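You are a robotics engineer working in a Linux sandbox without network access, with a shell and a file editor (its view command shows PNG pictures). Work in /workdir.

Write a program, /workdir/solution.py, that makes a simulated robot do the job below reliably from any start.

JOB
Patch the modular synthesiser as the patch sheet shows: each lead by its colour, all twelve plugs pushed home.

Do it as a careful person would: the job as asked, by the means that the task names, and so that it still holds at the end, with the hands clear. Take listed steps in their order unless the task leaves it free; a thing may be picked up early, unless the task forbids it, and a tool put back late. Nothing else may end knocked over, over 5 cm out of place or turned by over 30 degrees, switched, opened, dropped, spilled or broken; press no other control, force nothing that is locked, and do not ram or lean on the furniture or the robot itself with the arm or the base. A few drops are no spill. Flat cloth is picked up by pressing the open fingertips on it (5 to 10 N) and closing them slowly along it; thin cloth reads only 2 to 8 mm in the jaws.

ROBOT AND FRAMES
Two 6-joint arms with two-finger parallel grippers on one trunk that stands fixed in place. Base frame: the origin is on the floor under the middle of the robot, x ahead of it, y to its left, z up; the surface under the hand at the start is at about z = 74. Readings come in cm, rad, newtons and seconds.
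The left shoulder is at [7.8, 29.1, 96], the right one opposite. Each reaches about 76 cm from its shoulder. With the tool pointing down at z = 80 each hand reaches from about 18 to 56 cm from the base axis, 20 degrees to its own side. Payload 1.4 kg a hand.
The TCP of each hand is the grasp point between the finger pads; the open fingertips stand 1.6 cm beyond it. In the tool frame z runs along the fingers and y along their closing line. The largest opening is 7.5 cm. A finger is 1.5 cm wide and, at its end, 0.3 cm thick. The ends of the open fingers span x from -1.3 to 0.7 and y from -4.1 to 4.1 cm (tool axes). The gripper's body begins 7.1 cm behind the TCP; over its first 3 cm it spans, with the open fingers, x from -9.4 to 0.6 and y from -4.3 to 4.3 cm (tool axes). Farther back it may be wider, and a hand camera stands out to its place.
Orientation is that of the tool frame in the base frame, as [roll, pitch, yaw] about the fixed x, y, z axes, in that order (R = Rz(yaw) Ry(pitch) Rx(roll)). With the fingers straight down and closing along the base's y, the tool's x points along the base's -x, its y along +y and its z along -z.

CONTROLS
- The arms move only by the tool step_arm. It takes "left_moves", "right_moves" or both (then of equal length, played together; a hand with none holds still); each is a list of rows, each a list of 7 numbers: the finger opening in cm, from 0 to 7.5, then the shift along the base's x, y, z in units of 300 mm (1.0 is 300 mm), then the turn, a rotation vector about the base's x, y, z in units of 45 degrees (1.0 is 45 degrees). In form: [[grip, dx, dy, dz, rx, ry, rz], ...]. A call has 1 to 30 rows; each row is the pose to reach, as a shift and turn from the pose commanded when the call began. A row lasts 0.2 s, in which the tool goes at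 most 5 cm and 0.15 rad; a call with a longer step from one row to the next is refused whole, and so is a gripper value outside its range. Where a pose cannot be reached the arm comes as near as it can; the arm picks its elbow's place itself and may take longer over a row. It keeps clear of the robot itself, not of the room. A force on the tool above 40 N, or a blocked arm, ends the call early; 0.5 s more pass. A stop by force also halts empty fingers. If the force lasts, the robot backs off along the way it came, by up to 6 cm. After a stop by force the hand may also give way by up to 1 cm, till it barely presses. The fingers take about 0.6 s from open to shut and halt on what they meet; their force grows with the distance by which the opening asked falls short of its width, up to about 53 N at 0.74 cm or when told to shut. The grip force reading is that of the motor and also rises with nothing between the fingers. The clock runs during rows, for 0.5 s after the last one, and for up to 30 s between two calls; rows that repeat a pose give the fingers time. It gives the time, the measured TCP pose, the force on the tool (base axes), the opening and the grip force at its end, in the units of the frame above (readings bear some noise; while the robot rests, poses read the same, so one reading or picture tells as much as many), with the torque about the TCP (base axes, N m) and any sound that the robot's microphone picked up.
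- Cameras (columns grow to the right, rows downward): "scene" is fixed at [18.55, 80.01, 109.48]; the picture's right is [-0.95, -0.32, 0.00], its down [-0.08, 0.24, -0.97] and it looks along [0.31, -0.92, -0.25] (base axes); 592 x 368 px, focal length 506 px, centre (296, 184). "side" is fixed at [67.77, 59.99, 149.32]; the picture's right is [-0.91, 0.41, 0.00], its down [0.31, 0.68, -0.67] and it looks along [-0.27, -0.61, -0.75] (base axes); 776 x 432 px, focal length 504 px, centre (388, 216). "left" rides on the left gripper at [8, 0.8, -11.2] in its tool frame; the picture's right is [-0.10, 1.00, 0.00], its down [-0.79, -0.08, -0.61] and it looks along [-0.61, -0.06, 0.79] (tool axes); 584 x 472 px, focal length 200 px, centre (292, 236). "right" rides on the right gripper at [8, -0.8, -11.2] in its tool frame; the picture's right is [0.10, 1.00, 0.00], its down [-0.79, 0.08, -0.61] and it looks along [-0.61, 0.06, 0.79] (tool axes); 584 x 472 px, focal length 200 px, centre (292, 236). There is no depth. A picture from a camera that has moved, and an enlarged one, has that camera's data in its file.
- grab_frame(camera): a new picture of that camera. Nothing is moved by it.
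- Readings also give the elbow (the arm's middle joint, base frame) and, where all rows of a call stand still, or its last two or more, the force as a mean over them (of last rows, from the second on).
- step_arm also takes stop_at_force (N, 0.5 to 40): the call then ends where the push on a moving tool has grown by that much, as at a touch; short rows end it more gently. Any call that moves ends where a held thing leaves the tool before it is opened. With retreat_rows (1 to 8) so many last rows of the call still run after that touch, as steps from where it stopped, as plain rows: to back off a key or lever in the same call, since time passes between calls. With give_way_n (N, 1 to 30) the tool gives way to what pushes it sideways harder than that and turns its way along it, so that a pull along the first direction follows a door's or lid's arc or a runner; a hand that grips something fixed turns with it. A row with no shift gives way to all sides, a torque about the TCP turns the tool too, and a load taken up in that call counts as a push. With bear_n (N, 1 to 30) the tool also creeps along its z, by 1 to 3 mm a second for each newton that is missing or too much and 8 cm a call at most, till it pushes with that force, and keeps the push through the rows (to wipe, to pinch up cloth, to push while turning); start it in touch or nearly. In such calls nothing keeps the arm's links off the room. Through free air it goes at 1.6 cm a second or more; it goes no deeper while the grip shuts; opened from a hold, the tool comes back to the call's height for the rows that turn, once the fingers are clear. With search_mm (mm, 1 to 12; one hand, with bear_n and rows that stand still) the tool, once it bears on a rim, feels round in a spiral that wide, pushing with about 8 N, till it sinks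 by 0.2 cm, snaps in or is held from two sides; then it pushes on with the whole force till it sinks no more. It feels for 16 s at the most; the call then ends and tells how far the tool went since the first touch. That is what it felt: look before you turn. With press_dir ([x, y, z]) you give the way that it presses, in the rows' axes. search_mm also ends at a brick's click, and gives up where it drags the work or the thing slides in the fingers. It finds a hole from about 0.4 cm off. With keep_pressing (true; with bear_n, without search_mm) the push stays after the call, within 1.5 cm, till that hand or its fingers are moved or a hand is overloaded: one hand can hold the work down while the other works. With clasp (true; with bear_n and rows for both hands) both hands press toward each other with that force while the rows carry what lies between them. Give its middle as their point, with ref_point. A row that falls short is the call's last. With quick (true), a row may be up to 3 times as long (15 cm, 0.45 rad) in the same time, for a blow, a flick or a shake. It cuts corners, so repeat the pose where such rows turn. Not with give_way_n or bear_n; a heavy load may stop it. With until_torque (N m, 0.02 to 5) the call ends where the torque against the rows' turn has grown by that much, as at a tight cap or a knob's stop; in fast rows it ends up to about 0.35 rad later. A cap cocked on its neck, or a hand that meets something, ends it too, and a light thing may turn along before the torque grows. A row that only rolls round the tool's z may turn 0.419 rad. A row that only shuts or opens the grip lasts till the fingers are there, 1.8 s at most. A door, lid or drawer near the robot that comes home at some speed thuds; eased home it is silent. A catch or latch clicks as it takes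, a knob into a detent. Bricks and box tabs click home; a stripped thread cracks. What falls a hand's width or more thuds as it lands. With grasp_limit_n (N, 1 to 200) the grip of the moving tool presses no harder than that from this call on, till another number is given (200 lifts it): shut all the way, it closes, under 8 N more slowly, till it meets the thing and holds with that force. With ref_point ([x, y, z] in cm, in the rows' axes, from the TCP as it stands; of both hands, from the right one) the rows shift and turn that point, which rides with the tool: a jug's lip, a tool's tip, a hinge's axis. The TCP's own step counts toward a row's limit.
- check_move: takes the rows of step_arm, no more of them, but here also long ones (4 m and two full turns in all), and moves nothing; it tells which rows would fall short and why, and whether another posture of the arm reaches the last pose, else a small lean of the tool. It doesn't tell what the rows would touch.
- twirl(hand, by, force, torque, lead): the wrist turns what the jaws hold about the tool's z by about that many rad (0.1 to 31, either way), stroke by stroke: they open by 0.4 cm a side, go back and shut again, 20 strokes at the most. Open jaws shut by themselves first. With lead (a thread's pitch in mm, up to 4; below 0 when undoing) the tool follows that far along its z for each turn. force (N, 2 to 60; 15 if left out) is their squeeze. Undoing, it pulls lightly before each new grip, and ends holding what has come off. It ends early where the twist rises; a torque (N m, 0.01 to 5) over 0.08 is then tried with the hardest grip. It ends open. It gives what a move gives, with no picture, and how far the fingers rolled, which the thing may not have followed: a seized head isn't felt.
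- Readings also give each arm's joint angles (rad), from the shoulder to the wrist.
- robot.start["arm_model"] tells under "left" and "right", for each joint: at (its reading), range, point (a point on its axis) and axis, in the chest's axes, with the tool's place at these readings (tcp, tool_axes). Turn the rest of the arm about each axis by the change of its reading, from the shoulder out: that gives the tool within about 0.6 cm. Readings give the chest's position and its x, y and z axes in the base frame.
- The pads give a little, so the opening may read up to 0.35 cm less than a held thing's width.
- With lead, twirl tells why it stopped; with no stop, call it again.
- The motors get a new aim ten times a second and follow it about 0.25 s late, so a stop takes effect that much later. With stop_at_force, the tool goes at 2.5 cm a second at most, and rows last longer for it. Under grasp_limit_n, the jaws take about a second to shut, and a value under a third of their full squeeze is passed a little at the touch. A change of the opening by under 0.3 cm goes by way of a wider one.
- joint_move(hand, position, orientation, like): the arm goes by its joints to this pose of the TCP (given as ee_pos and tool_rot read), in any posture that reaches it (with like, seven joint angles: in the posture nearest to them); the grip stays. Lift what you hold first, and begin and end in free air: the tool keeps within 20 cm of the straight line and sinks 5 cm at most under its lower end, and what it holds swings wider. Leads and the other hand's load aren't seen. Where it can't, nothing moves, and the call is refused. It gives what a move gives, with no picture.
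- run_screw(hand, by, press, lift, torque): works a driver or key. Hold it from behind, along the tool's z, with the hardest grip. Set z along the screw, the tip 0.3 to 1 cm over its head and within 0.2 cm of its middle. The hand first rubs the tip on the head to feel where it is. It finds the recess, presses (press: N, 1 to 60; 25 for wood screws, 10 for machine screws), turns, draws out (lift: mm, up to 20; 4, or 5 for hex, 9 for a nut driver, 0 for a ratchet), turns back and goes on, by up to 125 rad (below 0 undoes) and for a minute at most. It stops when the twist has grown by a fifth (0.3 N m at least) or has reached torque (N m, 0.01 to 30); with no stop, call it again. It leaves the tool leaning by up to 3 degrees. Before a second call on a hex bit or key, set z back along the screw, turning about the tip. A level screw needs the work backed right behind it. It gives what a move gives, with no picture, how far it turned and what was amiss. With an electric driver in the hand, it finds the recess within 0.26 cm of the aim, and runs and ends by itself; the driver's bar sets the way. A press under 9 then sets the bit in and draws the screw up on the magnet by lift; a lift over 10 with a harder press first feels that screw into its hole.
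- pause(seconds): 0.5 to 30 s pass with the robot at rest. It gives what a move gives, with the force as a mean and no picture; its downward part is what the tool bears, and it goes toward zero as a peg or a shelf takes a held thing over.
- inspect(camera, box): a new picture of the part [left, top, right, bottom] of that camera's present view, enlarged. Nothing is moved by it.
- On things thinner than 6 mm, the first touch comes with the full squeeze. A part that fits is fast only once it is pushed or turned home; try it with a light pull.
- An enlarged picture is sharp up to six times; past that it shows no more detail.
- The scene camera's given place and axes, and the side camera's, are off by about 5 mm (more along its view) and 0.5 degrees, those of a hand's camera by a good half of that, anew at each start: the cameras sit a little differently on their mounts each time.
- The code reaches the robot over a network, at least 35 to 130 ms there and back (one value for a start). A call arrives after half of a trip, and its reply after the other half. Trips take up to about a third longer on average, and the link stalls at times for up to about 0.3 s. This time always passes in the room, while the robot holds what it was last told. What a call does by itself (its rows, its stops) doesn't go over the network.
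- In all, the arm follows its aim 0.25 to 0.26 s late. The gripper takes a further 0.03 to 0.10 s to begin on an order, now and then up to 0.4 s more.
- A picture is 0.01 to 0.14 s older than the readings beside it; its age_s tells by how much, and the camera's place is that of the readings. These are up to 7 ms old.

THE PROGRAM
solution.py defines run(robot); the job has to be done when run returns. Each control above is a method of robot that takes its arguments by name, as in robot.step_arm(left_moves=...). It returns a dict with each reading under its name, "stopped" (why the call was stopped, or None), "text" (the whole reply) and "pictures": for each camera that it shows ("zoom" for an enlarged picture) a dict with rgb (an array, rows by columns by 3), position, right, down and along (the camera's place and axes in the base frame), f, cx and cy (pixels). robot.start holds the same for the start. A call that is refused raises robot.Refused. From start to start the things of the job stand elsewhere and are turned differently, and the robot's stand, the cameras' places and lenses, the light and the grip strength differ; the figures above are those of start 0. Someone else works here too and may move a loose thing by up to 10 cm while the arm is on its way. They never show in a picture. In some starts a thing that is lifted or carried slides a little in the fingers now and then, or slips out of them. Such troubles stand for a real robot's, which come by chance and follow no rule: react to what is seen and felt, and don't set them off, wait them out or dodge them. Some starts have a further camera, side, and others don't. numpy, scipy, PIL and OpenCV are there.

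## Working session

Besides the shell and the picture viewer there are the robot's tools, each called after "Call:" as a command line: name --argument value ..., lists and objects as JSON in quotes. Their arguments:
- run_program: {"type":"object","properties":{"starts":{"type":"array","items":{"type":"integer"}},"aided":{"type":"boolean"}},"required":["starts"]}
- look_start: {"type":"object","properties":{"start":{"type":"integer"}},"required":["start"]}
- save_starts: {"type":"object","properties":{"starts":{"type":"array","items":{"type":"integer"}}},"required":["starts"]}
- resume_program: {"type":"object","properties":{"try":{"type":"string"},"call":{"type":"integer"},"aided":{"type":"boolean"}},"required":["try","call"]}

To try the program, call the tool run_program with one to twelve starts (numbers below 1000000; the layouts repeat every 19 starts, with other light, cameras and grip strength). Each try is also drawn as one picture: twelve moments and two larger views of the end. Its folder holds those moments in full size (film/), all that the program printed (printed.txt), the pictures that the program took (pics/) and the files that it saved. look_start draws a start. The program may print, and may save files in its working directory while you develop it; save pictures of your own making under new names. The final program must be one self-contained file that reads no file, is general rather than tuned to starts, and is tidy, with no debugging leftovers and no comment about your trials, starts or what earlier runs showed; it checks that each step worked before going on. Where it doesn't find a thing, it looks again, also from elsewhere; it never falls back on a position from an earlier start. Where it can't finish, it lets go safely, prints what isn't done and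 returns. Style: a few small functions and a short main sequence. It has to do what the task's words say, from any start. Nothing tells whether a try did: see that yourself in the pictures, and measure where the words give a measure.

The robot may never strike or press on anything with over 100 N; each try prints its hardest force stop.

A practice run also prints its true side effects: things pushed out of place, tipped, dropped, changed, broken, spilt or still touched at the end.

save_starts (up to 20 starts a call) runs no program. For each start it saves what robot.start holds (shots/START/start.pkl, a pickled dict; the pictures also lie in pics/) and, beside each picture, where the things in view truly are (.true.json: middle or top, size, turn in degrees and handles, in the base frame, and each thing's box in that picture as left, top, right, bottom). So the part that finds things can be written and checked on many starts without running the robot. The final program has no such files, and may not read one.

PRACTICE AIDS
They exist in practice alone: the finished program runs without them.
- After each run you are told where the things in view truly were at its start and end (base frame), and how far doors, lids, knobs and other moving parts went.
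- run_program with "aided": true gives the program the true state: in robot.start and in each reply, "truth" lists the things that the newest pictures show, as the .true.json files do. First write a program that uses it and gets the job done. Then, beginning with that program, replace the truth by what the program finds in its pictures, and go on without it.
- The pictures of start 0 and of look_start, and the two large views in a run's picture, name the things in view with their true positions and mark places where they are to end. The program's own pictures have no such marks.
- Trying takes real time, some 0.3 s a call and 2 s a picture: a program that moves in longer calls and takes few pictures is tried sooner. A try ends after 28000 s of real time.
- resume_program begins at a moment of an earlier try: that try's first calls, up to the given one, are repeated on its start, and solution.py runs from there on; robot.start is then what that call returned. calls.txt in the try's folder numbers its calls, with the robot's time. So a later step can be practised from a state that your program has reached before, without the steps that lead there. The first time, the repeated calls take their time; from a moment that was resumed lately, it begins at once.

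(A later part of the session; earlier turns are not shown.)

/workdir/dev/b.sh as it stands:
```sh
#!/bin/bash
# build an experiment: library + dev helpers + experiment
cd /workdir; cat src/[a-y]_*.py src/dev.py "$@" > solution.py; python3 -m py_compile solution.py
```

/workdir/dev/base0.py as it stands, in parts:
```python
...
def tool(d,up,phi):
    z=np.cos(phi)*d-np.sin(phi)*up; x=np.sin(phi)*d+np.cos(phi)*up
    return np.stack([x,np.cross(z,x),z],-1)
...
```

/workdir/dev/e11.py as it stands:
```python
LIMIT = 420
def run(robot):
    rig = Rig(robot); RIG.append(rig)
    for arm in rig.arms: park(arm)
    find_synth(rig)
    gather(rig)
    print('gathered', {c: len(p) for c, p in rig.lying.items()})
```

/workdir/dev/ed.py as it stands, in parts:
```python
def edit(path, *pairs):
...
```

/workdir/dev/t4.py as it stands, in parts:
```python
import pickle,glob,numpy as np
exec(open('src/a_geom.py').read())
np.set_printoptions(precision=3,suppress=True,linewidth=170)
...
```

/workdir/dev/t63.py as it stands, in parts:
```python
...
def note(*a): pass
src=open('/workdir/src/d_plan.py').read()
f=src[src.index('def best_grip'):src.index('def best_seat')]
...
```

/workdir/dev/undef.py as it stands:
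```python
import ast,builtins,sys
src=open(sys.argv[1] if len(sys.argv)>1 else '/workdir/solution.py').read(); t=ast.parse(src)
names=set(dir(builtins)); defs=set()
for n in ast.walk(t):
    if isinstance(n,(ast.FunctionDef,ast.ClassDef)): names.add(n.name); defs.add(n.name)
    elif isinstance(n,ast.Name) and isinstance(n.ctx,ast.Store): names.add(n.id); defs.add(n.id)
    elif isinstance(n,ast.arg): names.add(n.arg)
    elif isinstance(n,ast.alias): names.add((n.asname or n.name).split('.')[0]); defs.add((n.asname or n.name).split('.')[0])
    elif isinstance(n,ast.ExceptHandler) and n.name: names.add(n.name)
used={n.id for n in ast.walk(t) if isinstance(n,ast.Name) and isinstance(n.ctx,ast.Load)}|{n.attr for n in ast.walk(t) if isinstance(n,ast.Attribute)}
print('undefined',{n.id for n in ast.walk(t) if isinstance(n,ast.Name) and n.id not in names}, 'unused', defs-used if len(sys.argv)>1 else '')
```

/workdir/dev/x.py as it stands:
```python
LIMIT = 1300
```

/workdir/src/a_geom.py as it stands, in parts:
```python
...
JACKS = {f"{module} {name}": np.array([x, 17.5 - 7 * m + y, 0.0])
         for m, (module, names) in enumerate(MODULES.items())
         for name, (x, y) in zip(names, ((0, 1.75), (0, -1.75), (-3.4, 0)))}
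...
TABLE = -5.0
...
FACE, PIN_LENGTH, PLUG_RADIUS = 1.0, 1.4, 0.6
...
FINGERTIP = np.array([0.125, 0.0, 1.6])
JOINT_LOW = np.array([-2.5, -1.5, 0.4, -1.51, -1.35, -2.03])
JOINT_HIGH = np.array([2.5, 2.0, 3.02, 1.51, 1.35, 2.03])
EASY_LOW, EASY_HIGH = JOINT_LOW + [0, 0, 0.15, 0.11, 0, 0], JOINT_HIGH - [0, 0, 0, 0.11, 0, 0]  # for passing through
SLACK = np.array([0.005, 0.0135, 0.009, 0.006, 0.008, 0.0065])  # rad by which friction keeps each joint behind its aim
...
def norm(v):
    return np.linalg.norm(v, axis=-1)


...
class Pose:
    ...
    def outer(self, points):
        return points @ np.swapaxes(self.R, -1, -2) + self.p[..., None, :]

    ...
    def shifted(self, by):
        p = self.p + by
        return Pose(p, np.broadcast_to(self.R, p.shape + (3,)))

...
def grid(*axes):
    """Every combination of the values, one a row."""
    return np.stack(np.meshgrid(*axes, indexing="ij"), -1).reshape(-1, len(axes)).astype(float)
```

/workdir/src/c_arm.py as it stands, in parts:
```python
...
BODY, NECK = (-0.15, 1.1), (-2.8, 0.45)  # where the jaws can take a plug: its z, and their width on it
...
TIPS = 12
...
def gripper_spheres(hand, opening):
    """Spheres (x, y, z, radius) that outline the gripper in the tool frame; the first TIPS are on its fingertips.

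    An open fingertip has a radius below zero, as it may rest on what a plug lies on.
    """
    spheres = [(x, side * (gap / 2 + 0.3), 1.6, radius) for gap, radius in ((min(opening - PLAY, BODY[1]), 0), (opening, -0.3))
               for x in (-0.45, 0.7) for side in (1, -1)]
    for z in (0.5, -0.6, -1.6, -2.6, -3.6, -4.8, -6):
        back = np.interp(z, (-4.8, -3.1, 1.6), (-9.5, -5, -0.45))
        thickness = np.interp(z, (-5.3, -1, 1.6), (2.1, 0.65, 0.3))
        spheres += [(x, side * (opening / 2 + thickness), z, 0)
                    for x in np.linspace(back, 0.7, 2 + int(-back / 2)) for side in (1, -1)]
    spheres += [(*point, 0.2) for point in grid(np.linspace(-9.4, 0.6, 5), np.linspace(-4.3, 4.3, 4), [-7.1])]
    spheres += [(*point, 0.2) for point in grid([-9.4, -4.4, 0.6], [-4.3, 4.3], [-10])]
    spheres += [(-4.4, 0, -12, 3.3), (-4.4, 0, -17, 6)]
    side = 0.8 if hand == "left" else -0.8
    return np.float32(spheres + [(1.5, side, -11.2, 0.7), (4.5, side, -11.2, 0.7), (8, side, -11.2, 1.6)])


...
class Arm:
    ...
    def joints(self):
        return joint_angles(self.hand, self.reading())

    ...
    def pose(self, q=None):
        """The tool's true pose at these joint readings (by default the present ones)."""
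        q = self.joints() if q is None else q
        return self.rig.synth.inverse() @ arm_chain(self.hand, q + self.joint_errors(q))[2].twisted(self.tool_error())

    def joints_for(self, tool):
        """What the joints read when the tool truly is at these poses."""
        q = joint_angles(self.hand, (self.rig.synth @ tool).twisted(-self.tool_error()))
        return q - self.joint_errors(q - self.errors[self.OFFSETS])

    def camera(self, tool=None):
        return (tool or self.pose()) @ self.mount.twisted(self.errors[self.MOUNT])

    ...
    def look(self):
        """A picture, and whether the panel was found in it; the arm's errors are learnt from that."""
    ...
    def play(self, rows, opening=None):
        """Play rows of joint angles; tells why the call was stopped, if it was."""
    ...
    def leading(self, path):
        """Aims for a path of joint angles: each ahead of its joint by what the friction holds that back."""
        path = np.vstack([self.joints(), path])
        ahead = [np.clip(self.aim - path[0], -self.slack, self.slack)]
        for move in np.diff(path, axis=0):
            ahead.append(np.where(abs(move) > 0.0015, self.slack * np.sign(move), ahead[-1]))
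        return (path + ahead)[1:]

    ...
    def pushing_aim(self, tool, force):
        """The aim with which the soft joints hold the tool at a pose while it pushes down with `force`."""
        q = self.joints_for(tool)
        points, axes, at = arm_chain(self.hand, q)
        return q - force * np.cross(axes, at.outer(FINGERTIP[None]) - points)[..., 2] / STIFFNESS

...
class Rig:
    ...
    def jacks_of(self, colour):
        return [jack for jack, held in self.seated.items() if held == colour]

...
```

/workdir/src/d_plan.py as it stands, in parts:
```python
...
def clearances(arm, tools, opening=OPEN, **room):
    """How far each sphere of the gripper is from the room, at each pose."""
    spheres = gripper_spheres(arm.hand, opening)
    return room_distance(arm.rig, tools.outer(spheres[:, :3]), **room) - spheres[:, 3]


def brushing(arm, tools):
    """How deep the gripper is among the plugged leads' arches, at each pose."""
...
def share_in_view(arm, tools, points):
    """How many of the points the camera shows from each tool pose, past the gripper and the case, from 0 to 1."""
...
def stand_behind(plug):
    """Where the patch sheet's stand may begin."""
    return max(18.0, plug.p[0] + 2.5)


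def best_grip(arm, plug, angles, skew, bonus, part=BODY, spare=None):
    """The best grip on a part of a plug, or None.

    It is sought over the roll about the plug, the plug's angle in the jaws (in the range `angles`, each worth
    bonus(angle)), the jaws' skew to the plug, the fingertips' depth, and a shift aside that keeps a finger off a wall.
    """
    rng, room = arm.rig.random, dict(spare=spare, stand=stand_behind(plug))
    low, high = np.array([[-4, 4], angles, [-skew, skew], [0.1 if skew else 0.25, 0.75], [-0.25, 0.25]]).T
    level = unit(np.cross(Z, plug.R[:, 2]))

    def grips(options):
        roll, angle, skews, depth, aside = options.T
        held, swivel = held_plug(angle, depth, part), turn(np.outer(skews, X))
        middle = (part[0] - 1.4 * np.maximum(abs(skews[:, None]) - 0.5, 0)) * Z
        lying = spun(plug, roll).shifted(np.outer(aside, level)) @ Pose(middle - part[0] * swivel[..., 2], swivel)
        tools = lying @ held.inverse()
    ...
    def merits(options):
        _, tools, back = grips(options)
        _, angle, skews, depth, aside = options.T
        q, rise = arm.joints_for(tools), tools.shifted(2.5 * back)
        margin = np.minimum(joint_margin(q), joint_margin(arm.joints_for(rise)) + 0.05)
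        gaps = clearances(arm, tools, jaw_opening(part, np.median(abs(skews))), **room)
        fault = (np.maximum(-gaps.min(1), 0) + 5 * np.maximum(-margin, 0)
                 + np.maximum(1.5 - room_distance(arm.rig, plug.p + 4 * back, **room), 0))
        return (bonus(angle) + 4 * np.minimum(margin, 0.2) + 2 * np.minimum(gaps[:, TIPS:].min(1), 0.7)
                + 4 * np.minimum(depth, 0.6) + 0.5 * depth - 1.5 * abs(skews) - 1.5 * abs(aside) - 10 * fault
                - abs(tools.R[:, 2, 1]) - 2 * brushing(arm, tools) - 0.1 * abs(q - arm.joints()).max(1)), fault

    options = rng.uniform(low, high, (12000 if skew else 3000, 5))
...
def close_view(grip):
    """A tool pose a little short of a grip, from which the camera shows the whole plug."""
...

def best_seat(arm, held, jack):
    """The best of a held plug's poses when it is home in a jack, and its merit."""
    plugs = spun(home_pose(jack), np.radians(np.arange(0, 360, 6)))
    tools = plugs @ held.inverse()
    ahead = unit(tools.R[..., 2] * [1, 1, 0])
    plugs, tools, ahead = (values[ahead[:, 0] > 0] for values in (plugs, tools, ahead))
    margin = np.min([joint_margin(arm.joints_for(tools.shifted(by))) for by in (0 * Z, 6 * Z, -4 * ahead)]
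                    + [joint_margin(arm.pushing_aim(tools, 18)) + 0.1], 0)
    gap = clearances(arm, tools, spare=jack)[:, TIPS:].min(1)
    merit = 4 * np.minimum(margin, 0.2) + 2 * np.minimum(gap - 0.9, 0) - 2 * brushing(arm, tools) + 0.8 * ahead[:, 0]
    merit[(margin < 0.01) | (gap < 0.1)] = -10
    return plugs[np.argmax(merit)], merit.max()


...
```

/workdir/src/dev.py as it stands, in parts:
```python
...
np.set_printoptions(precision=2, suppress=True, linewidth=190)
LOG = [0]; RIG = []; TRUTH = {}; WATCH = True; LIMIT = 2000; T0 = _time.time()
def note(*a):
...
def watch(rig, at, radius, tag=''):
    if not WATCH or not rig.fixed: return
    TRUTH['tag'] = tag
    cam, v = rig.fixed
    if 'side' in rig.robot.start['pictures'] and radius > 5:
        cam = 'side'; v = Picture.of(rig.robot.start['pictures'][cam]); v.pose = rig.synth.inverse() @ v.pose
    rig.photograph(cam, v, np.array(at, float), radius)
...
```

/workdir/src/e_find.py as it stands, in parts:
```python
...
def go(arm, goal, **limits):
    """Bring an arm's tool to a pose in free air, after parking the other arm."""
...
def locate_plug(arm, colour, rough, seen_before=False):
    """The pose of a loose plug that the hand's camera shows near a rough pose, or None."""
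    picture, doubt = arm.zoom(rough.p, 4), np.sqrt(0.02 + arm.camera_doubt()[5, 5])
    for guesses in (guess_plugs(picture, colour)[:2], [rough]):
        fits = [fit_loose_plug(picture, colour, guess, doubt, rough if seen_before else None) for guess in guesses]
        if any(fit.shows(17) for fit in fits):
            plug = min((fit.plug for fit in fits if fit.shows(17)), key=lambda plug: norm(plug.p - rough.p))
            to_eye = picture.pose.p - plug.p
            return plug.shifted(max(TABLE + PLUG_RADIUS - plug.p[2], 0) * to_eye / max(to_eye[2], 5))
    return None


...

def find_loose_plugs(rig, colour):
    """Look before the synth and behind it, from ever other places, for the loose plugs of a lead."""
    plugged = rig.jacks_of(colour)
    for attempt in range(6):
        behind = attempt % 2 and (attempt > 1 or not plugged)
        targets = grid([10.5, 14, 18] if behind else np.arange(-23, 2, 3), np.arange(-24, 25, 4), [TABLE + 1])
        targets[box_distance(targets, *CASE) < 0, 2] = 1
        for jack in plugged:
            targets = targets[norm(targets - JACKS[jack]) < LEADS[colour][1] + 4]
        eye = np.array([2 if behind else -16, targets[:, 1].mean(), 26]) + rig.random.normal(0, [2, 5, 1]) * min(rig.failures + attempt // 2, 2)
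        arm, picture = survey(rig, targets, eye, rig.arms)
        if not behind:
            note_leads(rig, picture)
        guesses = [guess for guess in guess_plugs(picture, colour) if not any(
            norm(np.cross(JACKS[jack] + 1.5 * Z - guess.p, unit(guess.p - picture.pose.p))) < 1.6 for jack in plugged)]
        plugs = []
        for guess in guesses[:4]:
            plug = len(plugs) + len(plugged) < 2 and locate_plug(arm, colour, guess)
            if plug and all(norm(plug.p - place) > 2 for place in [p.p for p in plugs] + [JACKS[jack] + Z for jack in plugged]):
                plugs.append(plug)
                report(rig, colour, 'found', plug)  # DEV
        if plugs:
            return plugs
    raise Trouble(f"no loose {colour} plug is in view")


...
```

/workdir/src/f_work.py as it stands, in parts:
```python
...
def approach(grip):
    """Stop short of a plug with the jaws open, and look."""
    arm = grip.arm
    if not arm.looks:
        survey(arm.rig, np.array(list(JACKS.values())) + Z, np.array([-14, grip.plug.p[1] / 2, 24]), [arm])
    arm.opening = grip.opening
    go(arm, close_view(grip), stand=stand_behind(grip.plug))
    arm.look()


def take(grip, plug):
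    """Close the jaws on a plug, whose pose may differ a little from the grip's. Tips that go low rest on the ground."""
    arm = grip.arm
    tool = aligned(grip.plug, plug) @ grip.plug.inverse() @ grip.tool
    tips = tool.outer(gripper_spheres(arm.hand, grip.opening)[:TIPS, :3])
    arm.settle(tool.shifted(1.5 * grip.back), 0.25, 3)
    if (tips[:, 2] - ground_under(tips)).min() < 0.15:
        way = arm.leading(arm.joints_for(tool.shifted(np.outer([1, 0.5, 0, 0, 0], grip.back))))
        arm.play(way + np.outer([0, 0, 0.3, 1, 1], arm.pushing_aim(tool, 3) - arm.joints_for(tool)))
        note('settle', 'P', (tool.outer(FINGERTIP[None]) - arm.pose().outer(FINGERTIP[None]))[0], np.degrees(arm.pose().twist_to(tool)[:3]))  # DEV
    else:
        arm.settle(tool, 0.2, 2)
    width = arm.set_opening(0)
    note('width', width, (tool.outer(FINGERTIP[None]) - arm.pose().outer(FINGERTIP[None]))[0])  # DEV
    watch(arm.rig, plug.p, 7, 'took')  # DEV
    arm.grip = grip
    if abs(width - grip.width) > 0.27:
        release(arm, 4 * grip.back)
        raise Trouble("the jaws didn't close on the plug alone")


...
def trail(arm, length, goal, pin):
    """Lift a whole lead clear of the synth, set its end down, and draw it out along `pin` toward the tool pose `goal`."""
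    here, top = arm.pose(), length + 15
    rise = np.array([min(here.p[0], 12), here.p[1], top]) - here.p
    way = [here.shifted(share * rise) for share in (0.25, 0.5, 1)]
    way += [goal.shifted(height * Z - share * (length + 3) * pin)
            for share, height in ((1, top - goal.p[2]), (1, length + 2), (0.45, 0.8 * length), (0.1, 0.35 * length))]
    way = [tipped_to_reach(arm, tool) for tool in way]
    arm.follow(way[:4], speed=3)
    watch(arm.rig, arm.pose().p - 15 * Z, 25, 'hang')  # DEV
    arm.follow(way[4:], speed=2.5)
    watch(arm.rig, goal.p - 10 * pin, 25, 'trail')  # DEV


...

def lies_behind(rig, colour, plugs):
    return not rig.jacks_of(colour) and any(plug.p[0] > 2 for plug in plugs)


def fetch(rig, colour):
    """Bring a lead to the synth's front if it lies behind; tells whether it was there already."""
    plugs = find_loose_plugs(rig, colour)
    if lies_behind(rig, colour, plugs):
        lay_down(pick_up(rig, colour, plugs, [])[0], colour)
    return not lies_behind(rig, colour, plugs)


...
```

```bash
cd /workdir && cp -r src old/src_017 && cat > /tmp/e.py <<'EOF'
exec(open('/workdir/dev/ed.py').read())
edit('a_geom.py', ("JOINT_LOW = np.array([-2.5, -1.5, 0.4, -1.51, -1.35, -2.03])", "JOINT_LOW = np.array([-2.5, -1.5, 0.47, -1.51, -1.35, -2.03])"),
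     ("JOINT_LOW + [0, 0, 0.15, 0.11, 0, 0]", "JOINT_LOW + [0, 0, 0.08, 0.11, 0, 0]"))
edit('c_arm.py', ("grid([-9.4, -4.4, 0.6], [-4.3, 4.3], [-10])", "grid([-9.4, -4.4, 0.6], [-4.3, 4.3], [-8.5, -10])"))
edit('e_find.py',
 ("""            to_eye = picture.pose.p - plug.p
            return plug.shifted(max(TABLE + PLUG_RADIUS - plug.p[2], 0) * to_eye / max(to_eye[2], 5))
""", """            return plug.shifted(max(TABLE + PLUG_RADIUS - plug.p[2], 0) * Z)
"""),
 ("""        if plugs:
            return plugs
""", """        if plugs and (attempt or not lies_behind(rig, colour, plugs)):
            return plugs
"""),
 ("def find_loose_plugs(rig, colour):", """def lies_behind(rig, colour, plugs):
    return not rig.jacks_of(colour) and any(plug.p[0] > 2 for plug in plugs)


def find_loose_plugs(rig, colour):"""))
edit('f_work.py', (("def lies_behind(", "def fetch("), ""),
 ("""    go(arm, close_view(grip), stand=stand_behind(grip.plug))
    arm.look()
""", """    near, stand = close_view(grip), stand_behind(grip.plug)
    go(arm, near, stand=stand)
    if not arm.look()[1]:
        go(arm, panel_view(arm), stand=stand)
        arm.look()
        go(arm, near, stand=stand)
"""),
 ('''    """Stop short of a plug with the jaws open, and look."""''',
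  '''    """Stop short of a plug with the jaws open, and learn the arm's errors there, or near there, from the panel."""'''),
 ("""        way = arm.leading(arm.joints_for(tool.shifted(np.outer([1, 0.5, 0, 0, 0], grip.back))))
        arm.play(way + np.outer([0, 0, 0.3, 1, 1], arm.pushing_aim(tool, 3) - arm.joints_for(tool)))
""", """        way = arm.joints_for(tool.shifted(np.outer([1.2, 0.9, 0.6, 0.3, 0, 0, 0, 0], grip.back)))
        push = np.outer([0, 0, 0, 0, 0.3, 0.65, 1, 1], arm.pushing_aim(tool, 3) - arm.joints_for(tool))
        arm.play(arm.leading(np.clip(way, JOINT_LOW, JOINT_HIGH)) + push)
"""),
 ("    if abs(width - grip.width) > 0.27:\n        release", "    if not grip.width - 0.27 < width < BODY[1] + 0.27:\n        release"),
 ("""    watch(arm.rig, arm.pose().p - 15 * Z, 25, 'hang')  # DEV
""", """    for _ in range(SWING): watch(arm.rig, arm.pose().p - 15 * Z, 25, 'hang'); time.sleep(0.15)  # DEV
"""))
edit('dev.py', ("LOG = [0];", "import time; SWING = 1; LOG = [0];"))
edit('d_plan.py',
 ("[0.1 if skew else 0.25, 0.75], [-0.25, 0.25]]).T", "[0.1 if skew else 0.25, 0.75], [-0.4, 0.4]]).T"),
 ("""        return (bonus(angle) + 4 * np.minimum(margin, 0.2) + 2 * np.minimum(gaps[:, TIPS:].min(1), 0.7)
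                + 4 * np.minimum(depth, 0.6) + 0.5 * depth - 1.5 * abs(skews) - 1.5 * abs(aside) - 10 * fault
                - abs(tools.R[:, 2, 1]) - 2 * brushing(arm, tools) - 0.1 * abs(q - arm.joints()).max(1)), fault
""", """        tilt = tools.R[:, 2, 1]
        off_middle = abs(aside - 0.8 * tilt * (tools.R[..., 1] @ level))
        return (bonus(angle) + 4 * np.minimum(margin, 0.2) + np.interp(gaps[:, TIPS:].min(1), (0, 0.3, 0.7), (-1.5, 0.4, 1.4))
                + 4 * np.minimum(depth, 0.6) + 0.5 * depth - 1.5 * abs(skews) - 1.5 * off_middle - 10 * fault
                - abs(tilt) - 12 * abs(tilt) ** 3 - 2 * brushing(arm, tools) - 0.1 * abs(q - arm.joints()).max(1)), fault
"""),
 ("def best_seat(", '''def panel_view(arm):
    """A raised tool pose, in much the present posture, from which the camera shows the panel."""
    q = arm.joints() + grid([-0.15, 0, 0.15], [-0.1, -0.2, -0.3, -0.45], [0, 0.2, 0.4], [-0.15, 0, 0.2], [0], [0])
    tools = arm.pose(np.clip(q, EASY_LOW, EASY_HIGH))
    panel = share_in_view(arm, tools, np.array(list(JACKS.values())) + 0.1 * Z)
    merit = (10 * np.minimum(panel, 0.5) + np.minimum(clearances(arm, tools).min(1), 3) - 2 * brushing(arm, tools)
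             + 0.3 * np.minimum(arm.camera(tools).p[:, 2], 10) - 2 * norm(q - arm.joints()))
    note('panelview', (q - arm.joints())[np.argmax(merit)], panel[np.argmax(merit)], arm.camera(tools).p[np.argmax(merit)])  # DEV
    return tools[np.argmax(merit)]


def best_seat('''))
EOF
python3 /tmp/e.py && cat dev/t63.py
```

```text
# best strict grips on rear leads: body / neck / cable
exec(open('/workdir/dev/t10.py').read().split("if __name__")[0])
def note(*a): pass
src=open('/workdir/src/d_plan.py').read()
f=src[src.index('def best_grip'):src.index('def best_seat')]
f=f.replace("- abs(tools.R[:, 2, 1])","- abs(tools.R[:, 2, 1]) - 10*np.maximum(abs(tools.R[:, 2, 1])-.3,0) - 6*np.maximum(.6-gaps[:, TIPS:].min(1),0)").replace("- 1.5 * abs(skews)","- 1.0 * abs(skews)")
exec(f)
for i in map(int,sys.argv[1:]):
    rig=mkrig(i)
    for c,P in plugs(i,rig).items():
        if c not in('orange','green'): continue
        b=lambda a:-20.*(abs(a)<.4)
        G=[best_grip(a,p,(-2.6,2.6),.9,b) for a in rig.arms for p in P]
        N=[best_grip(a,p,(-2.6,2.6),1.15,b,NECK) for a in rig.arms for p in P]
        C=[best_grip(a,pointing(P[0].p+s*(P[1].p-P[0].p),P[0].R[:,2]),(-2.6,2.6),1.15,b,(0,.45)) for a in rig.arms for s in(.3,.5,.7)]
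        _print(i,c,*['(%.1f %.0f)'%tuple(p.p[:2]) for p in P])
        for t,g in zip('BNC',(G,N,C)):
            g=max([x for x in g if x],key=lambda g:g.merit,default=None)
            _print('     ',t,desc(g),'y%.0f'%g.plug.p[1] if g else '')
```

```bash
cd /workdir && sed -i '1i SWING = 7' dev/e11.py && bash dev/b.sh dev/x.py && python3 dev/undef.py solution.py; time python3 dev/mock.py 0 9 2>&1 | tail -20; bash dev/b.sh dev/e11.py
```

```text
undefined set() unused {'__init__', '_', 'run', '__getitem__', '__matmul__'}
   COLLISION -1.15 [ 10.65 -24.67  -5.94] ['fetch', 'pick_up', 'take']
   COLLISION -1.15 [ 10.65 -24.67  -5.94] ['pick_up', 'take', 'take']
   COLLISION -0.91 [-15.79 -10.15  -5.1 ] ['plug_in', 'pick_up', 'take']
   COLLISION -0.90 [-15.79 -10.15  -5.1 ] ['pick_up', 'take', 'take']
   COLLISION -1.09 [-9.04 -2.16 -5.09] ['plug_in', 'pick_up', 'take']
   COLLISION -1.04 [-9.04 -2.16 -5.09] ['pick_up', 'take', 'take']
   COLLISION -0.94 [-4.19 -6.46 -0.52] ['plug_in', 'pick_up', 'take']
   COLLISION -0.91 [-4.19 -6.46 -0.52] ['pick_up', 'take', 'take']
   COLLISION -1.72 [-4.42  3.34 -0.93] ['plug_in', 'pick_up', 'take']
   COLLISION -1.66 [-4.42  3.34 -0.93] ['pick_up', 'take', 'take']
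   COLLISION -0.61 [-18.5   18.71  -4.85] ['plug_in', 'pick_up', 'take']
   COLLISION -0.59 [-18.5   18.71  -4.85] ['pick_up', 'take', 'take']
   COLLISION -0.56 [-16.58 -17.85  -4.82] ['plug_in', 'pick_up', 'take']
   COLLISION -0.53 [-16.58 -17.85  -4.82] ['pick_up', 'take', 'take']
   COLLISION -0.74 [-12.7  -22.01  -4.96] ['plug_in', 'pick_up', 'take']
   COLLISION -0.71 [-12.7  -22.01  -4.96] ['pick_up', 'take', 'take']
   COLLISION -0.85 [-13.39 -17.85  -5.02] ['plug_in', 'pick_up', 'take']
   COLLISION -0.82 [-13.39 -17.85  -5.02] ['pick_up', 'take', 'take']
607 All twelve plugs are home.
cpu 26 clock 607
real	0m56.051s
user	0m51.151s
sys	0m4.834s
```

Call:
run_program --starts '[76,85,86,94,91,77,82,90,81,78,89,83]' --aided true

```text
start 76: the program ran to its end; ended at 136 s after 109 calls; force stops 0; side effects: none; picture: runs/019_start76/film.png
truly, at the start (base frame, cm): red patch lead middle [33.1, 4.4, 74.3]; red plug middle [33.0, 17.6, 74.6], turned 1.0 degrees; red plug middle [33.1, -8.8, 74.6], turned 180.0 degrees; yellow patch lead middle [36.3, -0.7, 74.3]; yellow plug middle [37.4, 15.4, 74.6], turned 176.0 degrees; yellow plug middle [35.4, -16.9, 74.6], turned -3.0 degrees; blue patch lead middle [39.9, 3.8, 74.3]; blue plug middle [39.6, 22.0, 74.6], turned -179.0 degrees; blue plug middle [40.4, -14.4, 74.6], turned 2.0 degrees; green patch lead middle [70.3, 8.0, 74.3]; green plug middle [70.2, 22.2, 74.6], turned 0.0 degrees; green plug middle [70.2, -6.2, 74.6], turned 180.0 degrees; purple patch lead middle [44.5, 6.2, 74.3]; purple plug middle [44.9, 25.4, 74.6], turned 177.0 degrees; purple plug middle [44.1, -13.0, 74.6], turned 0.0 degrees; orange patch lead middle [65.2, 2.6, 74.3]
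truly, at the end (base frame, cm): red patch lead middle [33.1, 4.4, 74.3]; red plug middle [33.0, 17.6, 74.6], turned 1.0 degrees; red plug middle [33.1, -8.8, 74.6], turned 180.0 degrees; yellow patch lead middle [36.3, -0.7, 74.3]; yellow plug middle [37.4, 15.4, 74.6], turned 176.0 degrees; yellow plug middle [35.4, -16.9, 74.6], turned -3.0 degrees; blue patch lead middle [39.9, 3.8, 74.3]; blue plug middle [39.6, 22.0, 74.6], turned 175.0 degrees; blue plug middle [40.3, -14.4, 74.6], turned 7.0 degrees; green patch lead middle [70.3, 8.0, 74.3]; green plug middle [70.2, 22.2, 74.6], turned 0.0 degrees; green plug middle [70.2, -6.2, 74.6], turned 180.0 degrees; purple patch lead middle [44.5, 6.2, 74.3]; purple plug middle [44.9, 25.4, 74.6], turned 177.0 degrees; purple plug middle [44.1, -13.0, 74.6], turned 0.0 degrees; orange patch lead middle [39.9, 1.6, 74.5]
44 orange: the jaws didn't close on the plug alone
71 orange: the jaws didn't close on the plug alone
133 gathered {'orange': 35, 'red': 61, 'yellow': 93, 'blue': 91, 'green': 0, 'purple': 100}

start 85: the program ran to its end; ended at 120 s after 89 calls; force stops 0; side effects: none; picture: runs/019_start85/film.png
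truly, at the start (base frame, cm): red patch lead middle [33.5, -11.8, 74.3]; red plug middle [34.0, 1.4, 74.6], turned -2.0 degrees; red plug middle [32.8, -25.0, 74.6], turned 177.0 degrees; yellow patch lead middle [36.5, -0.2, 74.3]; yellow plug middle [36.3, 16.0, 74.6], turned -179.0 degrees; yellow plug middle [36.9, -16.4, 74.6], turned 2.0 degrees; blue patch lead middle [40.3, -4.1, 74.3]; blue plug middle [40.4, 14.1, 74.6], turned 180.0 degrees; blue plug middle [40.4, -22.3, 74.6], turned 0.0 degrees; green patch lead middle [69.7, -12.5, 74.3]; green plug middle [69.6, 1.7, 74.6], turned 1.0 degrees; green plug middle [69.7, -26.7, 74.6], turned 180.0 degrees; purple patch lead middle [44.3, -3.1, 74.3]; purple plug middle [45.1, 16.1, 74.6], turned 176.0 degrees; purple plug middle [43.6, -22.2, 74.6], turned -1.0 degrees; orange patch lead middle [67.3, -1.3, 74.3]
truly, at the end (base frame, cm): red patch lead middle [33.5, -11.8, 74.3]; red plug middle [34.0, 1.4, 74.6], turned -2.0 degrees; red plug middle [32.8, -25.0, 74.6], turned 177.0 degrees; yellow patch lead middle [36.5, -0.2, 74.3]; yellow plug middle [36.2, 16.0, 74.6], turned 179.0 degrees; yellow plug middle [36.9, -16.4, 74.6], turned 5.0 degrees; blue patch lead middle [40.3, -4.1, 74.3]; blue plug middle [40.3, 14.1, 74.6], turned 111.0 degrees; blue plug middle [40.3, -22.3, 74.6], turned 148.0 degrees; green patch lead middle [42.5, -13.2, 74.6]; green plug middle [39.9, 0.7, 74.6], turned -167.0 degrees; green plug middle [44.6, -27.0, 74.6], turned -11.0 degrees; purple patch lead middle [44.3, -3.1, 74.3]; purple plug middle [45.0, 16.1, 74.6], turned 175.0 degrees; purple plug middle [43.1, -22.2, 74.6], turned -3.0 degrees; orange patch lead middle [38.3, -4.2, 74.5]
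119 gathered {'orange': 48, 'red': 66, 'yellow': 91, 'blue': 107, 'green': 72, 'purple': 109}

start 86: the program ran to its end; ended at 154 s after 123 calls; force stops 0; side effects: none; picture: runs/019_start86/film.png
truly, at the start (base frame, cm): red patch lead middle [33.9, 9.6, 74.3]; red plug middle [33.7, 22.8, 74.6], turned 1.0 degrees; red plug middle [33.9, -3.6, 74.6], turned 180.0 degrees; yellow patch lead middle [37.3, 8.0, 74.3]; yellow plug middle [37.4, 24.2, 74.6], turned 180.0 degrees; yellow plug middle [37.4, -8.2, 74.6], turned 0.0 degrees; blue patch lead middle [40.3, 5.9, 74.3]; blue plug middle [40.4, 24.1, 74.6], turned 180.0 degrees; blue plug middle [40.4, -12.3, 74.6], turned 0.0 degrees; green patch lead middle [74.5, 11.8, 74.3]; green plug middle [76.0, 25.9, 74.6], turned -6.0 degrees; green plug middle [72.9, -2.3, 74.6], turned 173.0 degrees; purple patch lead middle [43.3, 5.3, 74.3]; purple plug middle [43.3, 24.5, 74.6], turned 179.0 degrees; purple plug middle [43.3, -13.9, 74.6], turned 1.0 degrees; orange patch lead middle [66.4, 3.6, 74.3]
truly, at the end (base frame, cm): red patch lead middle [33.9, 9.6, 74.3]; red plug middle [33.7, 22.8, 74.6], turned 1.0 degrees; red plug middle [33.9, -3.6, 74.6], turned 180.0 degrees; yellow patch lead middle [37.2, 8.0, 74.3]; yellow plug middle [37.3, 24.2, 74.6], turned 178.0 degrees; yellow plug middle [37.3, -8.2, 74.6], turned 1.0 degrees; blue patch lead middle [40.4, 5.8, 74.3]; blue plug middle [40.4, 24.0, 74.6], turned -179.0 degrees; blue plug middle [40.8, -12.3, 74.6], turned 4.0 degrees; green patch lead middle [39.5, -3.6, 74.3]; green plug middle [40.0, 10.5, 74.6], turned -3.0 degrees; green plug middle [40.2, -17.7, 74.7], turned -152.0 degrees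; purple patch lead middle [43.3, 5.3, 74.3]; purple plug middle [43.3, 24.5, 74.6], turned 179.0 degrees; purple plug middle [43.3, -13.9, 74.6], turned 1.0 degrees; orange patch lead middle [36.8, -3.5, 74.6]
82 green: row 4 steps farther than a row can; nothing moved
153 gathered {'orange': 65, 'red': 41, 'yellow': 97, 'blue': 104, 'green': 63, 'purple': 96}

start 94: the program ran to its end; ended at 132 s after 97 calls; force stops 0; side effects: none; picture: runs/019_start94/film.png
truly, at the start (base frame, cm): red patch lead middle [34.8, -1.3, 74.3]; red plug middle [34.9, 11.9, 74.6], turned 0.0 degrees; red plug middle [34.3, -14.5, 74.6], turned 178.0 degrees; yellow patch lead middle [35.2, 12.2, 74.3]; yellow plug middle [33.2, 28.3, 74.6], turned -173.0 degrees; yellow plug middle [37.3, -3.8, 74.6], turned 8.0 degrees; blue patch lead middle [39.1, 6.0, 74.3]; blue plug middle [39.1, 24.2, 74.6], turned 180.0 degrees; blue plug middle [39.2, -12.2, 74.6], turned 1.0 degrees; green patch lead middle [69.0, 15.4, 74.3]; green plug middle [66.3, 29.3, 74.6], turned 13.0 degrees; green plug middle [70.5, 1.3, 74.6], turned -179.0 degrees; purple patch lead middle [43.5, 7.3, 74.3]; purple plug middle [43.7, 26.5, 74.6], turned 178.0 degrees; purple plug middle [43.3, -11.9, 74.6], turned 0.0 degrees; orange patch lead middle [68.5, -1.9, 74.3]
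truly, at the end (base frame, cm): red patch lead middle [34.8, -1.3, 74.3]; red plug middle [35.0, 11.9, 74.6], turned 133.0 degrees; red plug middle [34.4, -14.5, 74.6], turned 160.0 degrees; yellow patch lead middle [35.2, 12.2, 74.3]; yellow plug middle [33.1, 28.3, 74.6], turned -175.0 degrees; yellow plug middle [37.2, -3.8, 74.6], turned 10.0 degrees; blue patch lead middle [39.1, 6.0, 74.3]; blue plug middle [39.0, 24.2, 74.6], turned 7.0 degrees; blue plug middle [39.9, -12.1, 74.6], turned -179.0 degrees; green patch lead middle [41.4, 0.3, 74.4]; green plug middle [41.5, 14.3, 74.6], turned -163.0 degrees; green plug middle [42.1, -13.8, 74.6], turned 4.0 degrees; purple patch lead middle [43.5, 7.3, 74.3]; purple plug middle [43.7, 26.5, 74.6], turned 178.0 degrees; purple plug middle [43.3, -11.9, 74.6], turned 0.0 degrees; orange patch lead middle [36.6, -4.4, 74.5]
131 gathered {'orange': 45, 'red': 61, 'yellow': 86, 'blue': 93, 'green': 45, 'purple': 98}

start 91: the program ran to its end; ended at 119 s after 97 calls; force stops 0; side effects: none; picture: runs/019_start91/film.png
truly, at the start (base frame, cm): red patch lead middle [33.4, -8.0, 74.3]; red plug middle [33.8, 5.2, 74.6], turned -2.0 degrees; red plug middle [32.8, -21.2, 74.6], turned 178.0 degrees; yellow patch lead middle [36.4, -7.1, 74.3]; yellow plug middle [37.1, 9.1, 74.6], turned 177.0 degrees; yellow plug middle [35.9, -23.3, 74.6], turned -2.0 degrees; blue patch lead middle [40.3, -9.1, 74.3]; blue plug middle [40.4, 9.1, 74.6], turned 180.0 degrees; blue plug middle [40.4, -27.3, 74.6], turned 0.0 degrees; green patch lead middle [71.0, -6.5, 74.3]; green plug middle [70.8, 7.7, 74.6], turned 1.0 degrees; green plug middle [71.1, -20.7, 74.6], turned -180.0 degrees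; purple patch lead middle [43.9, -13.9, 74.3]; purple plug middle [43.3, 5.3, 74.6], turned -180.0 degrees; purple plug middle [44.5, -33.1, 74.6], turned 3.0 degrees; orange patch lead middle [67.6, -6.4, 74.3]
truly, at the end (base frame, cm): red patch lead middle [33.4, -8.0, 74.3]; red plug middle [33.8, 5.2, 74.6], turned -2.0 degrees; red plug middle [32.8, -21.2, 74.6], turned 178.0 degrees; yellow patch lead middle [36.3, -7.1, 74.3]; yellow plug middle [36.7, 9.1, 74.6], turned 10.0 degrees; yellow plug middle [35.7, -23.3, 74.6], turned 11.0 degrees; blue patch lead middle [40.3, -9.1, 74.3]; blue plug middle [40.3, 9.1, 74.6], turned 174.0 degrees; blue plug middle [40.3, -27.3, 74.6], turned 5.0 degrees; green patch lead middle [41.7, -0.4, 74.4]; green plug middle [41.4, 13.6, 74.6], turned -162.0 degrees; green plug middle [42.6, -14.5, 74.6], turned 4.0 degrees; purple patch lead middle [43.9, -13.9, 74.3]; purple plug middle [43.3, 5.3, 74.6], turned 176.0 degrees; purple plug middle [44.5, -33.1, 74.6], turned 6.0 degrees; orange patch lead middle [38.4, -0.1, 74.5]
118 gathered {'orange': 50, 'red': 52, 'yellow': 83, 'blue': 91, 'green': 74, 'purple': 103}

start 77: the program ran to its end; ended at 131 s after 101 calls; force stops 0; side effects: none; picture: runs/019_start77/film.png
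truly, at the start (base frame, cm): red patch lead middle [32.8, -8.7, 74.3]; red plug middle [32.3, 4.4, 74.6], turned 2.0 degrees; red plug middle [33.2, -21.9, 74.6], turned -178.0 degrees; yellow patch lead middle [36.4, -3.0, 74.3]; yellow plug middle [35.8, 13.2, 74.6], turned -178.0 degrees; yellow plug middle [37.2, -19.2, 74.6], turned 3.0 degrees; blue patch lead middle [40.3, -4.1, 74.3]; blue plug middle [40.4, 14.1, 74.6], turned 180.0 degrees; blue plug middle [40.4, -22.3, 74.6], turned 0.0 degrees; green patch lead middle [70.9, 2.2, 74.3]; green plug middle [70.3, 16.4, 74.6], turned 2.0 degrees; green plug middle [71.2, -12.0, 74.6], turned -179.0 degrees; purple patch lead middle [43.3, -4.7, 74.3]; purple plug middle [43.3, 14.5, 74.6], turned 179.0 degrees; purple plug middle [43.3, -23.9, 74.6], turned 1.0 degrees; orange patch lead middle [68.3, -7.5, 74.3]
truly, at the end (base frame, cm): red patch lead middle [32.8, -8.7, 74.3]; red plug middle [32.3, 4.4, 74.6], turned 2.0 degrees; red plug middle [33.2, -21.9, 74.6], turned -178.0 degrees; yellow patch lead middle [36.3, -3.0, 74.3]; yellow plug middle [35.5, 13.2, 74.6], turned 175.0 degrees; yellow plug middle [37.1, -19.2, 74.6], turned 25.0 degrees; blue patch lead middle [40.4, -4.1, 74.3]; blue plug middle [40.4, 14.1, 74.6], turned 180.0 degrees; blue plug middle [40.4, -22.3, 74.6], turned 0.0 degrees; green patch lead middle [42.5, 4.0, 74.5]; green plug middle [41.1, 18.0, 74.7], turned -39.0 degrees; green plug middle [43.9, -10.1, 74.6], turned -164.0 degrees; purple patch lead middle [43.3, -4.7, 74.3]; purple plug middle [43.3, 14.5, 74.6], turned 169.0 degrees; purple plug middle [43.3, -23.9, 74.6], turned 7.0 degrees; orange patch lead middle [37.5, 4.5, 74.5]
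130 gathered {'orange': 79, 'red': 47, 'yellow': 85, 'blue': 96, 'green': 71, 'purple': 95}

start 82: the program ran to its end; ended at 123 s after 95 calls; force stops 0; side effects: none; picture: runs/019_start82/film.png
truly, at the start (base frame, cm): red patch lead middle [33.9, -13.9, 74.3]; red plug middle [33.7, -0.7, 74.6], turned 1.0 degrees; red plug middle [33.9, -27.1, 74.6], turned 180.0 degrees; yellow patch lead middle [37.3, -7.0, 74.3]; yellow plug middle [37.4, 9.2, 74.6], turned 180.0 degrees; yellow plug middle [37.4, -23.2, 74.6], turned 0.0 degrees; blue patch lead middle [40.3, -9.1, 74.3]; blue plug middle [40.4, 9.1, 74.6], turned 180.0 degrees; blue plug middle [40.4, -27.3, 74.6], turned 0.0 degrees; green patch lead middle [72.3, -17.6, 74.3]; green plug middle [71.4, -3.4, 74.6], turned 4.0 degrees; green plug middle [72.9, -31.8, 74.6], turned -177.0 degrees; purple patch lead middle [43.3, -9.7, 74.3]; purple plug middle [43.3, 9.5, 74.6], turned 179.0 degrees; purple plug middle [43.3, -28.9, 74.6], turned 1.0 degrees; orange patch lead middle [67.9, -11.2, 74.3]
truly, at the end (base frame, cm): red patch lead middle [33.9, -13.9, 74.3]; red plug middle [33.7, -0.7, 74.6], turned 1.0 degrees; red plug middle [33.9, -27.1, 74.6], turned 180.0 degrees; yellow patch lead middle [37.3, -7.0, 74.3]; yellow plug middle [37.3, 9.2, 74.6], turned 178.0 degrees; yellow plug middle [37.6, -23.2, 74.6], turned 3.0 degrees; blue patch lead middle [40.5, -9.1, 74.3]; blue plug middle [40.4, 9.1, 74.6], turned 16.0 degrees; blue plug middle [42.0, -27.2, 74.6], turned 73.0 degrees; green patch lead middle [38.7, -17.5, 74.6]; green plug middle [36.5, -3.5, 74.6], turned -170.0 degrees; green plug middle [39.7, -31.0, 74.6], turned -23.0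 degrees; purple patch lead middle [43.3, -9.7, 74.3]; purple plug middle [43.3, 9.5, 74.6], turned 177.0 degrees; purple plug middle [43.3, -28.9, 74.6], turned 2.0 degrees; orange patch lead middle [37.8, -17.4, 74.5]
122 gathered {'orange': 60, 'red': 85, 'yellow': 93, 'blue': 105, 'green': 76, 'purple': 104}

start 90: the program ran to its end; ended at 127 s after 99 calls; force stops 0; side effects: none; picture: runs/019_start90/film.png
truly, at the start (base frame, cm): red patch lead middle [34.0, -12.8, 74.3]; red plug middle [34.1, 0.4, 74.6], turned 0.0 degrees; red plug middle [33.7, -26.0, 74.6], turned 179.0 degrees; yellow patch lead middle [36.2, 4.3, 74.3]; yellow plug middle [35.6, 20.5, 74.6], turned -178.0 degrees; yellow plug middle [36.9, -11.9, 74.6], turned 3.0 degrees; blue patch lead middle [38.7, -4.5, 74.3]; blue plug middle [39.5, 13.7, 74.6], turned 178.0 degrees; blue plug middle [37.9, -22.7, 74.6], turned -2.0 degrees; green patch lead middle [70.7, 2.1, 74.3]; green plug middle [70.7, 16.3, 74.6], turned 0.0 degrees; green plug middle [70.6, -12.1, 74.6], turned 179.0 degrees; purple patch lead middle [41.4, 1.3, 74.3]; purple plug middle [40.1, 20.4, 74.6], turned -175.0 degrees; purple plug middle [42.9, -17.9, 74.6], turned 4.0 degrees; orange patch lead middle [66.3, 3.0, 74.3]
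truly, at the end (base frame, cm): red patch lead middle [34.0, -12.8, 74.3]; red plug middle [34.1, 0.4, 74.6], turned 3.0 degrees; red plug middle [33.8, -26.0, 74.6], turned 176.0 degrees; yellow patch lead middle [36.1, 4.3, 74.3]; yellow plug middle [35.5, 20.5, 74.6], turned -179.0 degrees; yellow plug middle [36.9, -11.9, 74.6], turned 3.0 degrees; blue patch lead middle [38.7, -4.5, 74.3]; blue plug middle [39.4, 13.7, 74.6], turned 174.0 degrees; blue plug middle [37.9, -22.7, 74.6], turned 2.0 degrees; green patch lead middle [36.7, -7.8, 74.5]; green plug middle [37.9, 6.3, 74.6], turned 177.0 degrees; green plug middle [35.8, -21.8, 74.6], turned -18.0 degrees; purple patch lead middle [41.4, 1.3, 74.3]; purple plug middle [40.0, 20.4, 74.6], turned -179.0 degrees; purple plug middle [42.8, -17.9, 74.6], turned 6.0 degrees; orange patch lead middle [39.0, -11.7, 74.5]
126 gathered {'orange': 32, 'red': 62, 'yellow': 78, 'blue': 91, 'green': 53, 'purple': 99}

start 81: the program ran to its end; ended at 180 s after 137 calls; force stops 0; side effects: none; picture: runs/019_start81/film.png
truly, at the start (base frame, cm): red patch lead middle [33.0, -2.0, 74.3]; red plug middle [33.1, 11.2, 74.6], turned 0.0 degrees; red plug middle [32.8, -15.2, 74.6], turned 179.0 degrees; yellow patch lead middle [36.0, 1.4, 74.3]; yellow plug middle [35.9, 17.6, 74.6], turned -179.0 degrees; yellow plug middle [36.4, -14.8, 74.6], turned 1.0 degrees; blue patch lead middle [38.6, -4.7, 74.3]; blue plug middle [39.7, 13.5, 74.6], turned 176.0 degrees; blue plug middle [37.7, -22.9, 74.6], turned -3.0 degrees; green patch lead middle [65.1, -11.6, 74.5]; green plug middle [67.9, -25.5, 74.6], turned -171.0 degrees; purple patch lead middle [42.8, -7.5, 74.3];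 purple plug middle [42.7, 11.7, 74.6], turned 179.0 degrees; purple plug middle [42.9, -26.7, 74.6], turned 1.0 degrees; orange patch lead middle [65.0, 3.0, 74.3]; orange plug middle [66.3, 16.1, 74.6], turned -5.0 degrees
truly, at the end (base frame, cm): red patch lead middle [33.0, -2.0, 74.3]; red plug middle [33.1, 11.2, 74.6], turned 0.0 degrees; red plug middle [32.8, -15.2, 74.6], turned 179.0 degrees; yellow patch lead middle [36.1, 1.5, 74.3]; yellow plug middle [35.8, 17.6, 74.6], turned 174.0 degrees; yellow plug middle [36.4, -14.7, 74.6], turned 11.0 degrees; blue patch lead middle [38.6, -4.7, 74.3]; blue plug middle [39.6, 13.5, 74.6], turned 137.0 degrees; blue plug middle [37.6, -22.9, 74.6], turned 84.0 degrees; green patch lead middle [39.5, -12.3, 74.5]; green plug middle [38.5, 1.9, 74.7], turned -166.0 degrees; green plug middle [40.9, -26.3, 74.7], turned -11.0 degrees; purple patch lead middle [42.8, -7.5, 74.3]; purple plug middle [42.7, 11.7, 74.6], turned 179.0 degrees; purple plug middle [42.9, -26.7, 74.6], turned 1.0 degrees; orange patch lead middle [38.3, 5.5, 74.7]
84 green: the green plug isn't where it was seen
104 green: the green plug isn't where it was seen
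179 gathered {'orange': 54, 'red': 76, 'yellow': 88, 'blue': 90, 'green': 56, 'purple': 105}

start 78: the program ran to its end; ended at 101 s after 80 calls; force stops 0; side effects: none; picture: runs/019_start78/film.png
truly, at the start (base frame, cm): red patch lead middle [33.9, 19.8, 74.3]; red plug middle [24.5, 29.1, 74.6], turned 46.0 degrees; red plug middle [43.2, 10.5, 74.6], turned -135.0 degrees; yellow patch lead middle [32.3, 27.0, 74.3]; yellow plug middle [21.1, 38.7, 74.6], turned -136.0 degrees; yellow plug middle [43.6, 15.4, 74.6], turned 44.0 degrees; blue patch lead middle [34.9, 29.1, 74.3]; blue plug middle [22.1, 42.1, 74.6], turned -135.0 degrees; blue plug middle [47.9, 16.3, 74.6], turned 45.0 degrees; green patch lead middle [54.6, 51.8, 74.3]; green plug middle [44.6, 61.8, 74.6], turned 45.0 degrees; green plug middle [64.6, 41.7, 74.6], turned -135.0 degrees; purple patch lead middle [37.5, 30.8, 74.3]; purple plug middle [23.9, 44.4, 74.6], turned -136.0 degrees; purple plug middle [51.1, 17.3, 74.6], turned 46.0 degrees; orange patch lead middle [54.0, 48.2, 74.3]
truly, at the end (base frame, cm): red patch lead middle [33.9, 19.8, 74.3]; red plug middle [24.6, 29.2, 74.6], turned 49.0 degrees; red plug middle [43.3, 10.5, 74.6], turned -137.0 degrees; yellow patch lead middle [32.3, 27.0, 74.3]; yellow plug middle [21.1, 38.7, 74.6], turned -140.0 degrees; yellow plug middle [43.6, 15.4, 74.6], turned 46.0 degrees; blue patch lead middle [34.9, 29.1, 74.3]; blue plug middle [22.1, 42.0, 74.6], turned -149.0 degrees; blue plug middle [47.8, 16.3, 74.6], turned 58.0 degrees; green patch lead middle [37.5, 26.8, 74.8]; green plug middle [32.3, 39.7, 74.6], turned -134.0 degrees; green plug middle [43.1, 13.8, 74.7], turned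 19.0 degrees; purple patch lead middle [37.5, 30.8, 74.3]; purple plug middle [23.9, 44.4, 74.6], turned -137.0 degrees; purple plug middle [51.1, 17.3, 74.6], turned 46.0 degrees; orange patch lead middle [31.2, 34.7, 74.6]
100 gathered {'orange': 76, 'red': 77, 'yellow': 94, 'blue': 92, 'green': 80, 'purple': 107}

start 89: the program ran to its end; ended at 111 s after 92 calls; force stops 0; side effects: none; picture: runs/019_start89/film.png
truly, at the start (base frame, cm): red patch lead middle [29.9, 24.9, 74.3]; red plug middle [20.9, 34.6, 74.6], turned 43.0 degrees; red plug middle [38.8, 15.1, 74.6], turned -138.0 degrees; yellow patch lead middle [34.9, 24.9, 74.3]; yellow plug middle [23.6, 36.5, 74.6], turned -136.0 degrees; yellow plug middle [46.3, 13.4, 74.6], turned 45.0 degrees; blue patch lead middle [38.5, 25.6, 74.3]; blue plug middle [25.7, 38.5, 74.6], turned -135.0 degrees; blue plug middle [51.4, 12.8, 74.6], turned 45.0 degrees; green patch lead middle [58.2, 48.3, 74.3]; green plug middle [48.1, 58.3, 74.6], turned 45.0 degrees; green plug middle [68.2, 38.2, 74.6], turned -135.0 degrees; purple patch lead middle [41.0, 27.3, 74.3]; purple plug middle [27.4, 40.9, 74.6], turned -136.0 degrees; purple plug middle [54.6, 13.8, 74.6], turned 46.0 degrees; orange patch lead middle [60.5, 40.8, 74.3]
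truly, at the end (base frame, cm): red patch lead middle [29.9, 24.9, 74.3]; red plug middle [20.9, 34.6, 74.6], turned 43.0 degrees; red plug middle [38.8, 15.1, 74.6], turned -138.0 degrees; yellow patch lead middle [34.9, 24.9, 74.3]; yellow plug middle [23.5, 36.4, 74.6], turned -139.0 degrees; yellow plug middle [46.2, 13.3, 74.6], turned 49.0 degrees; blue patch lead middle [38.3, 25.5, 74.3]; blue plug middle [25.6, 38.5, 74.6], turned 49.0 degrees; blue plug middle [51.3, 12.7, 74.6], turned -138.0 degrees; green patch lead middle [45.9, 20.3, 74.4]; green plug middle [36.4, 29.6, 74.7], turned -94.0 degrees; green plug middle [55.6, 10.1, 74.6], turned 48.0 degrees; purple patch lead middle [41.0, 27.3, 74.3]; purple plug middle [27.4, 40.9, 74.6], turned -137.0 degrees; purple plug middle [54.6, 13.7, 74.6], turned 46.0 degrees; orange patch lead middle [42.6, 15.4, 74.5]
110 gathered {'orange': 39, 'red': 53, 'yellow': 89, 'blue': 97, 'green': 75, 'purple': 79}

start 83: the program ran to its end; ended at 101 s after 84 calls; force stops 0; side effects: none; picture: runs/019_start83/film.png
truly, at the start (base frame, cm): red patch lead middle [30.1, 25.6, 74.3]; red plug middle [20.8, 35.0, 74.6], turned 45.0 degrees; red plug middle [39.3, 16.2, 74.6], turned -136.0 degrees; yellow patch lead middle [31.3, 28.5, 74.3]; yellow plug middle [19.9, 40.0, 74.6], turned -135.0 degrees; yellow plug middle [42.8, 17.1, 74.6], turned 45.0 degrees; blue patch lead middle [34.9, 29.2, 74.3]; blue plug middle [22.1, 42.1, 74.6], turned -135.0 degrees; blue plug middle [47.9, 16.3, 74.6], turned 45.0 degrees; green patch lead middle [61.8, 45.6, 74.3]; green plug middle [52.0, 55.8, 74.6], turned 44.0 degrees; green plug middle [71.6, 35.3, 74.6], turned -137.0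 degrees; purple patch lead middle [38.9, 31.3, 74.3]; purple plug middle [25.6, 45.2, 74.6], turned -137.0 degrees; purple plug middle [52.3, 17.5, 74.6], turned 45.0 degrees; orange patch lead middle [50.1, 53.4, 74.3]
truly, at the end (base frame, cm): red patch lead middle [30.1, 25.6, 74.3]; red plug middle [20.8, 35.0, 74.6], turned 46.0 degrees; red plug middle [39.4, 16.2, 74.6], turned -137.0 degrees; yellow patch lead middle [31.3, 28.5, 74.3]; yellow plug middle [19.9, 40.0, 74.6], turned -138.0 degrees; yellow plug middle [42.8, 17.1, 74.6], turned 49.0 degrees; blue patch lead middle [34.9, 29.1, 74.3]; blue plug middle [22.0, 42.0, 74.6], turned 86.0 degrees; blue plug middle [47.8, 16.3, 74.6], turned 104.0 degrees; green patch lead middle [28.6, 37.8, 74.7]; green plug middle [20.3, 48.8, 74.6], turned -122.0 degrees; green plug middle [36.9, 26.3, 74.7], turned 37.0 degrees; purple patch lead middle [38.9, 31.3, 74.3]; purple plug middle [25.6, 45.2, 74.6], turned -137.0 degrees; purple plug middle [52.3, 17.5, 74.6], turned 45.0 degrees; orange patch lead middle [33.5, 26.5, 74.8]
100 gathered {'orange': 75, 'red': 72, 'yellow': 102, 'blue': 85, 'green': 75, 'purple': 92}
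```

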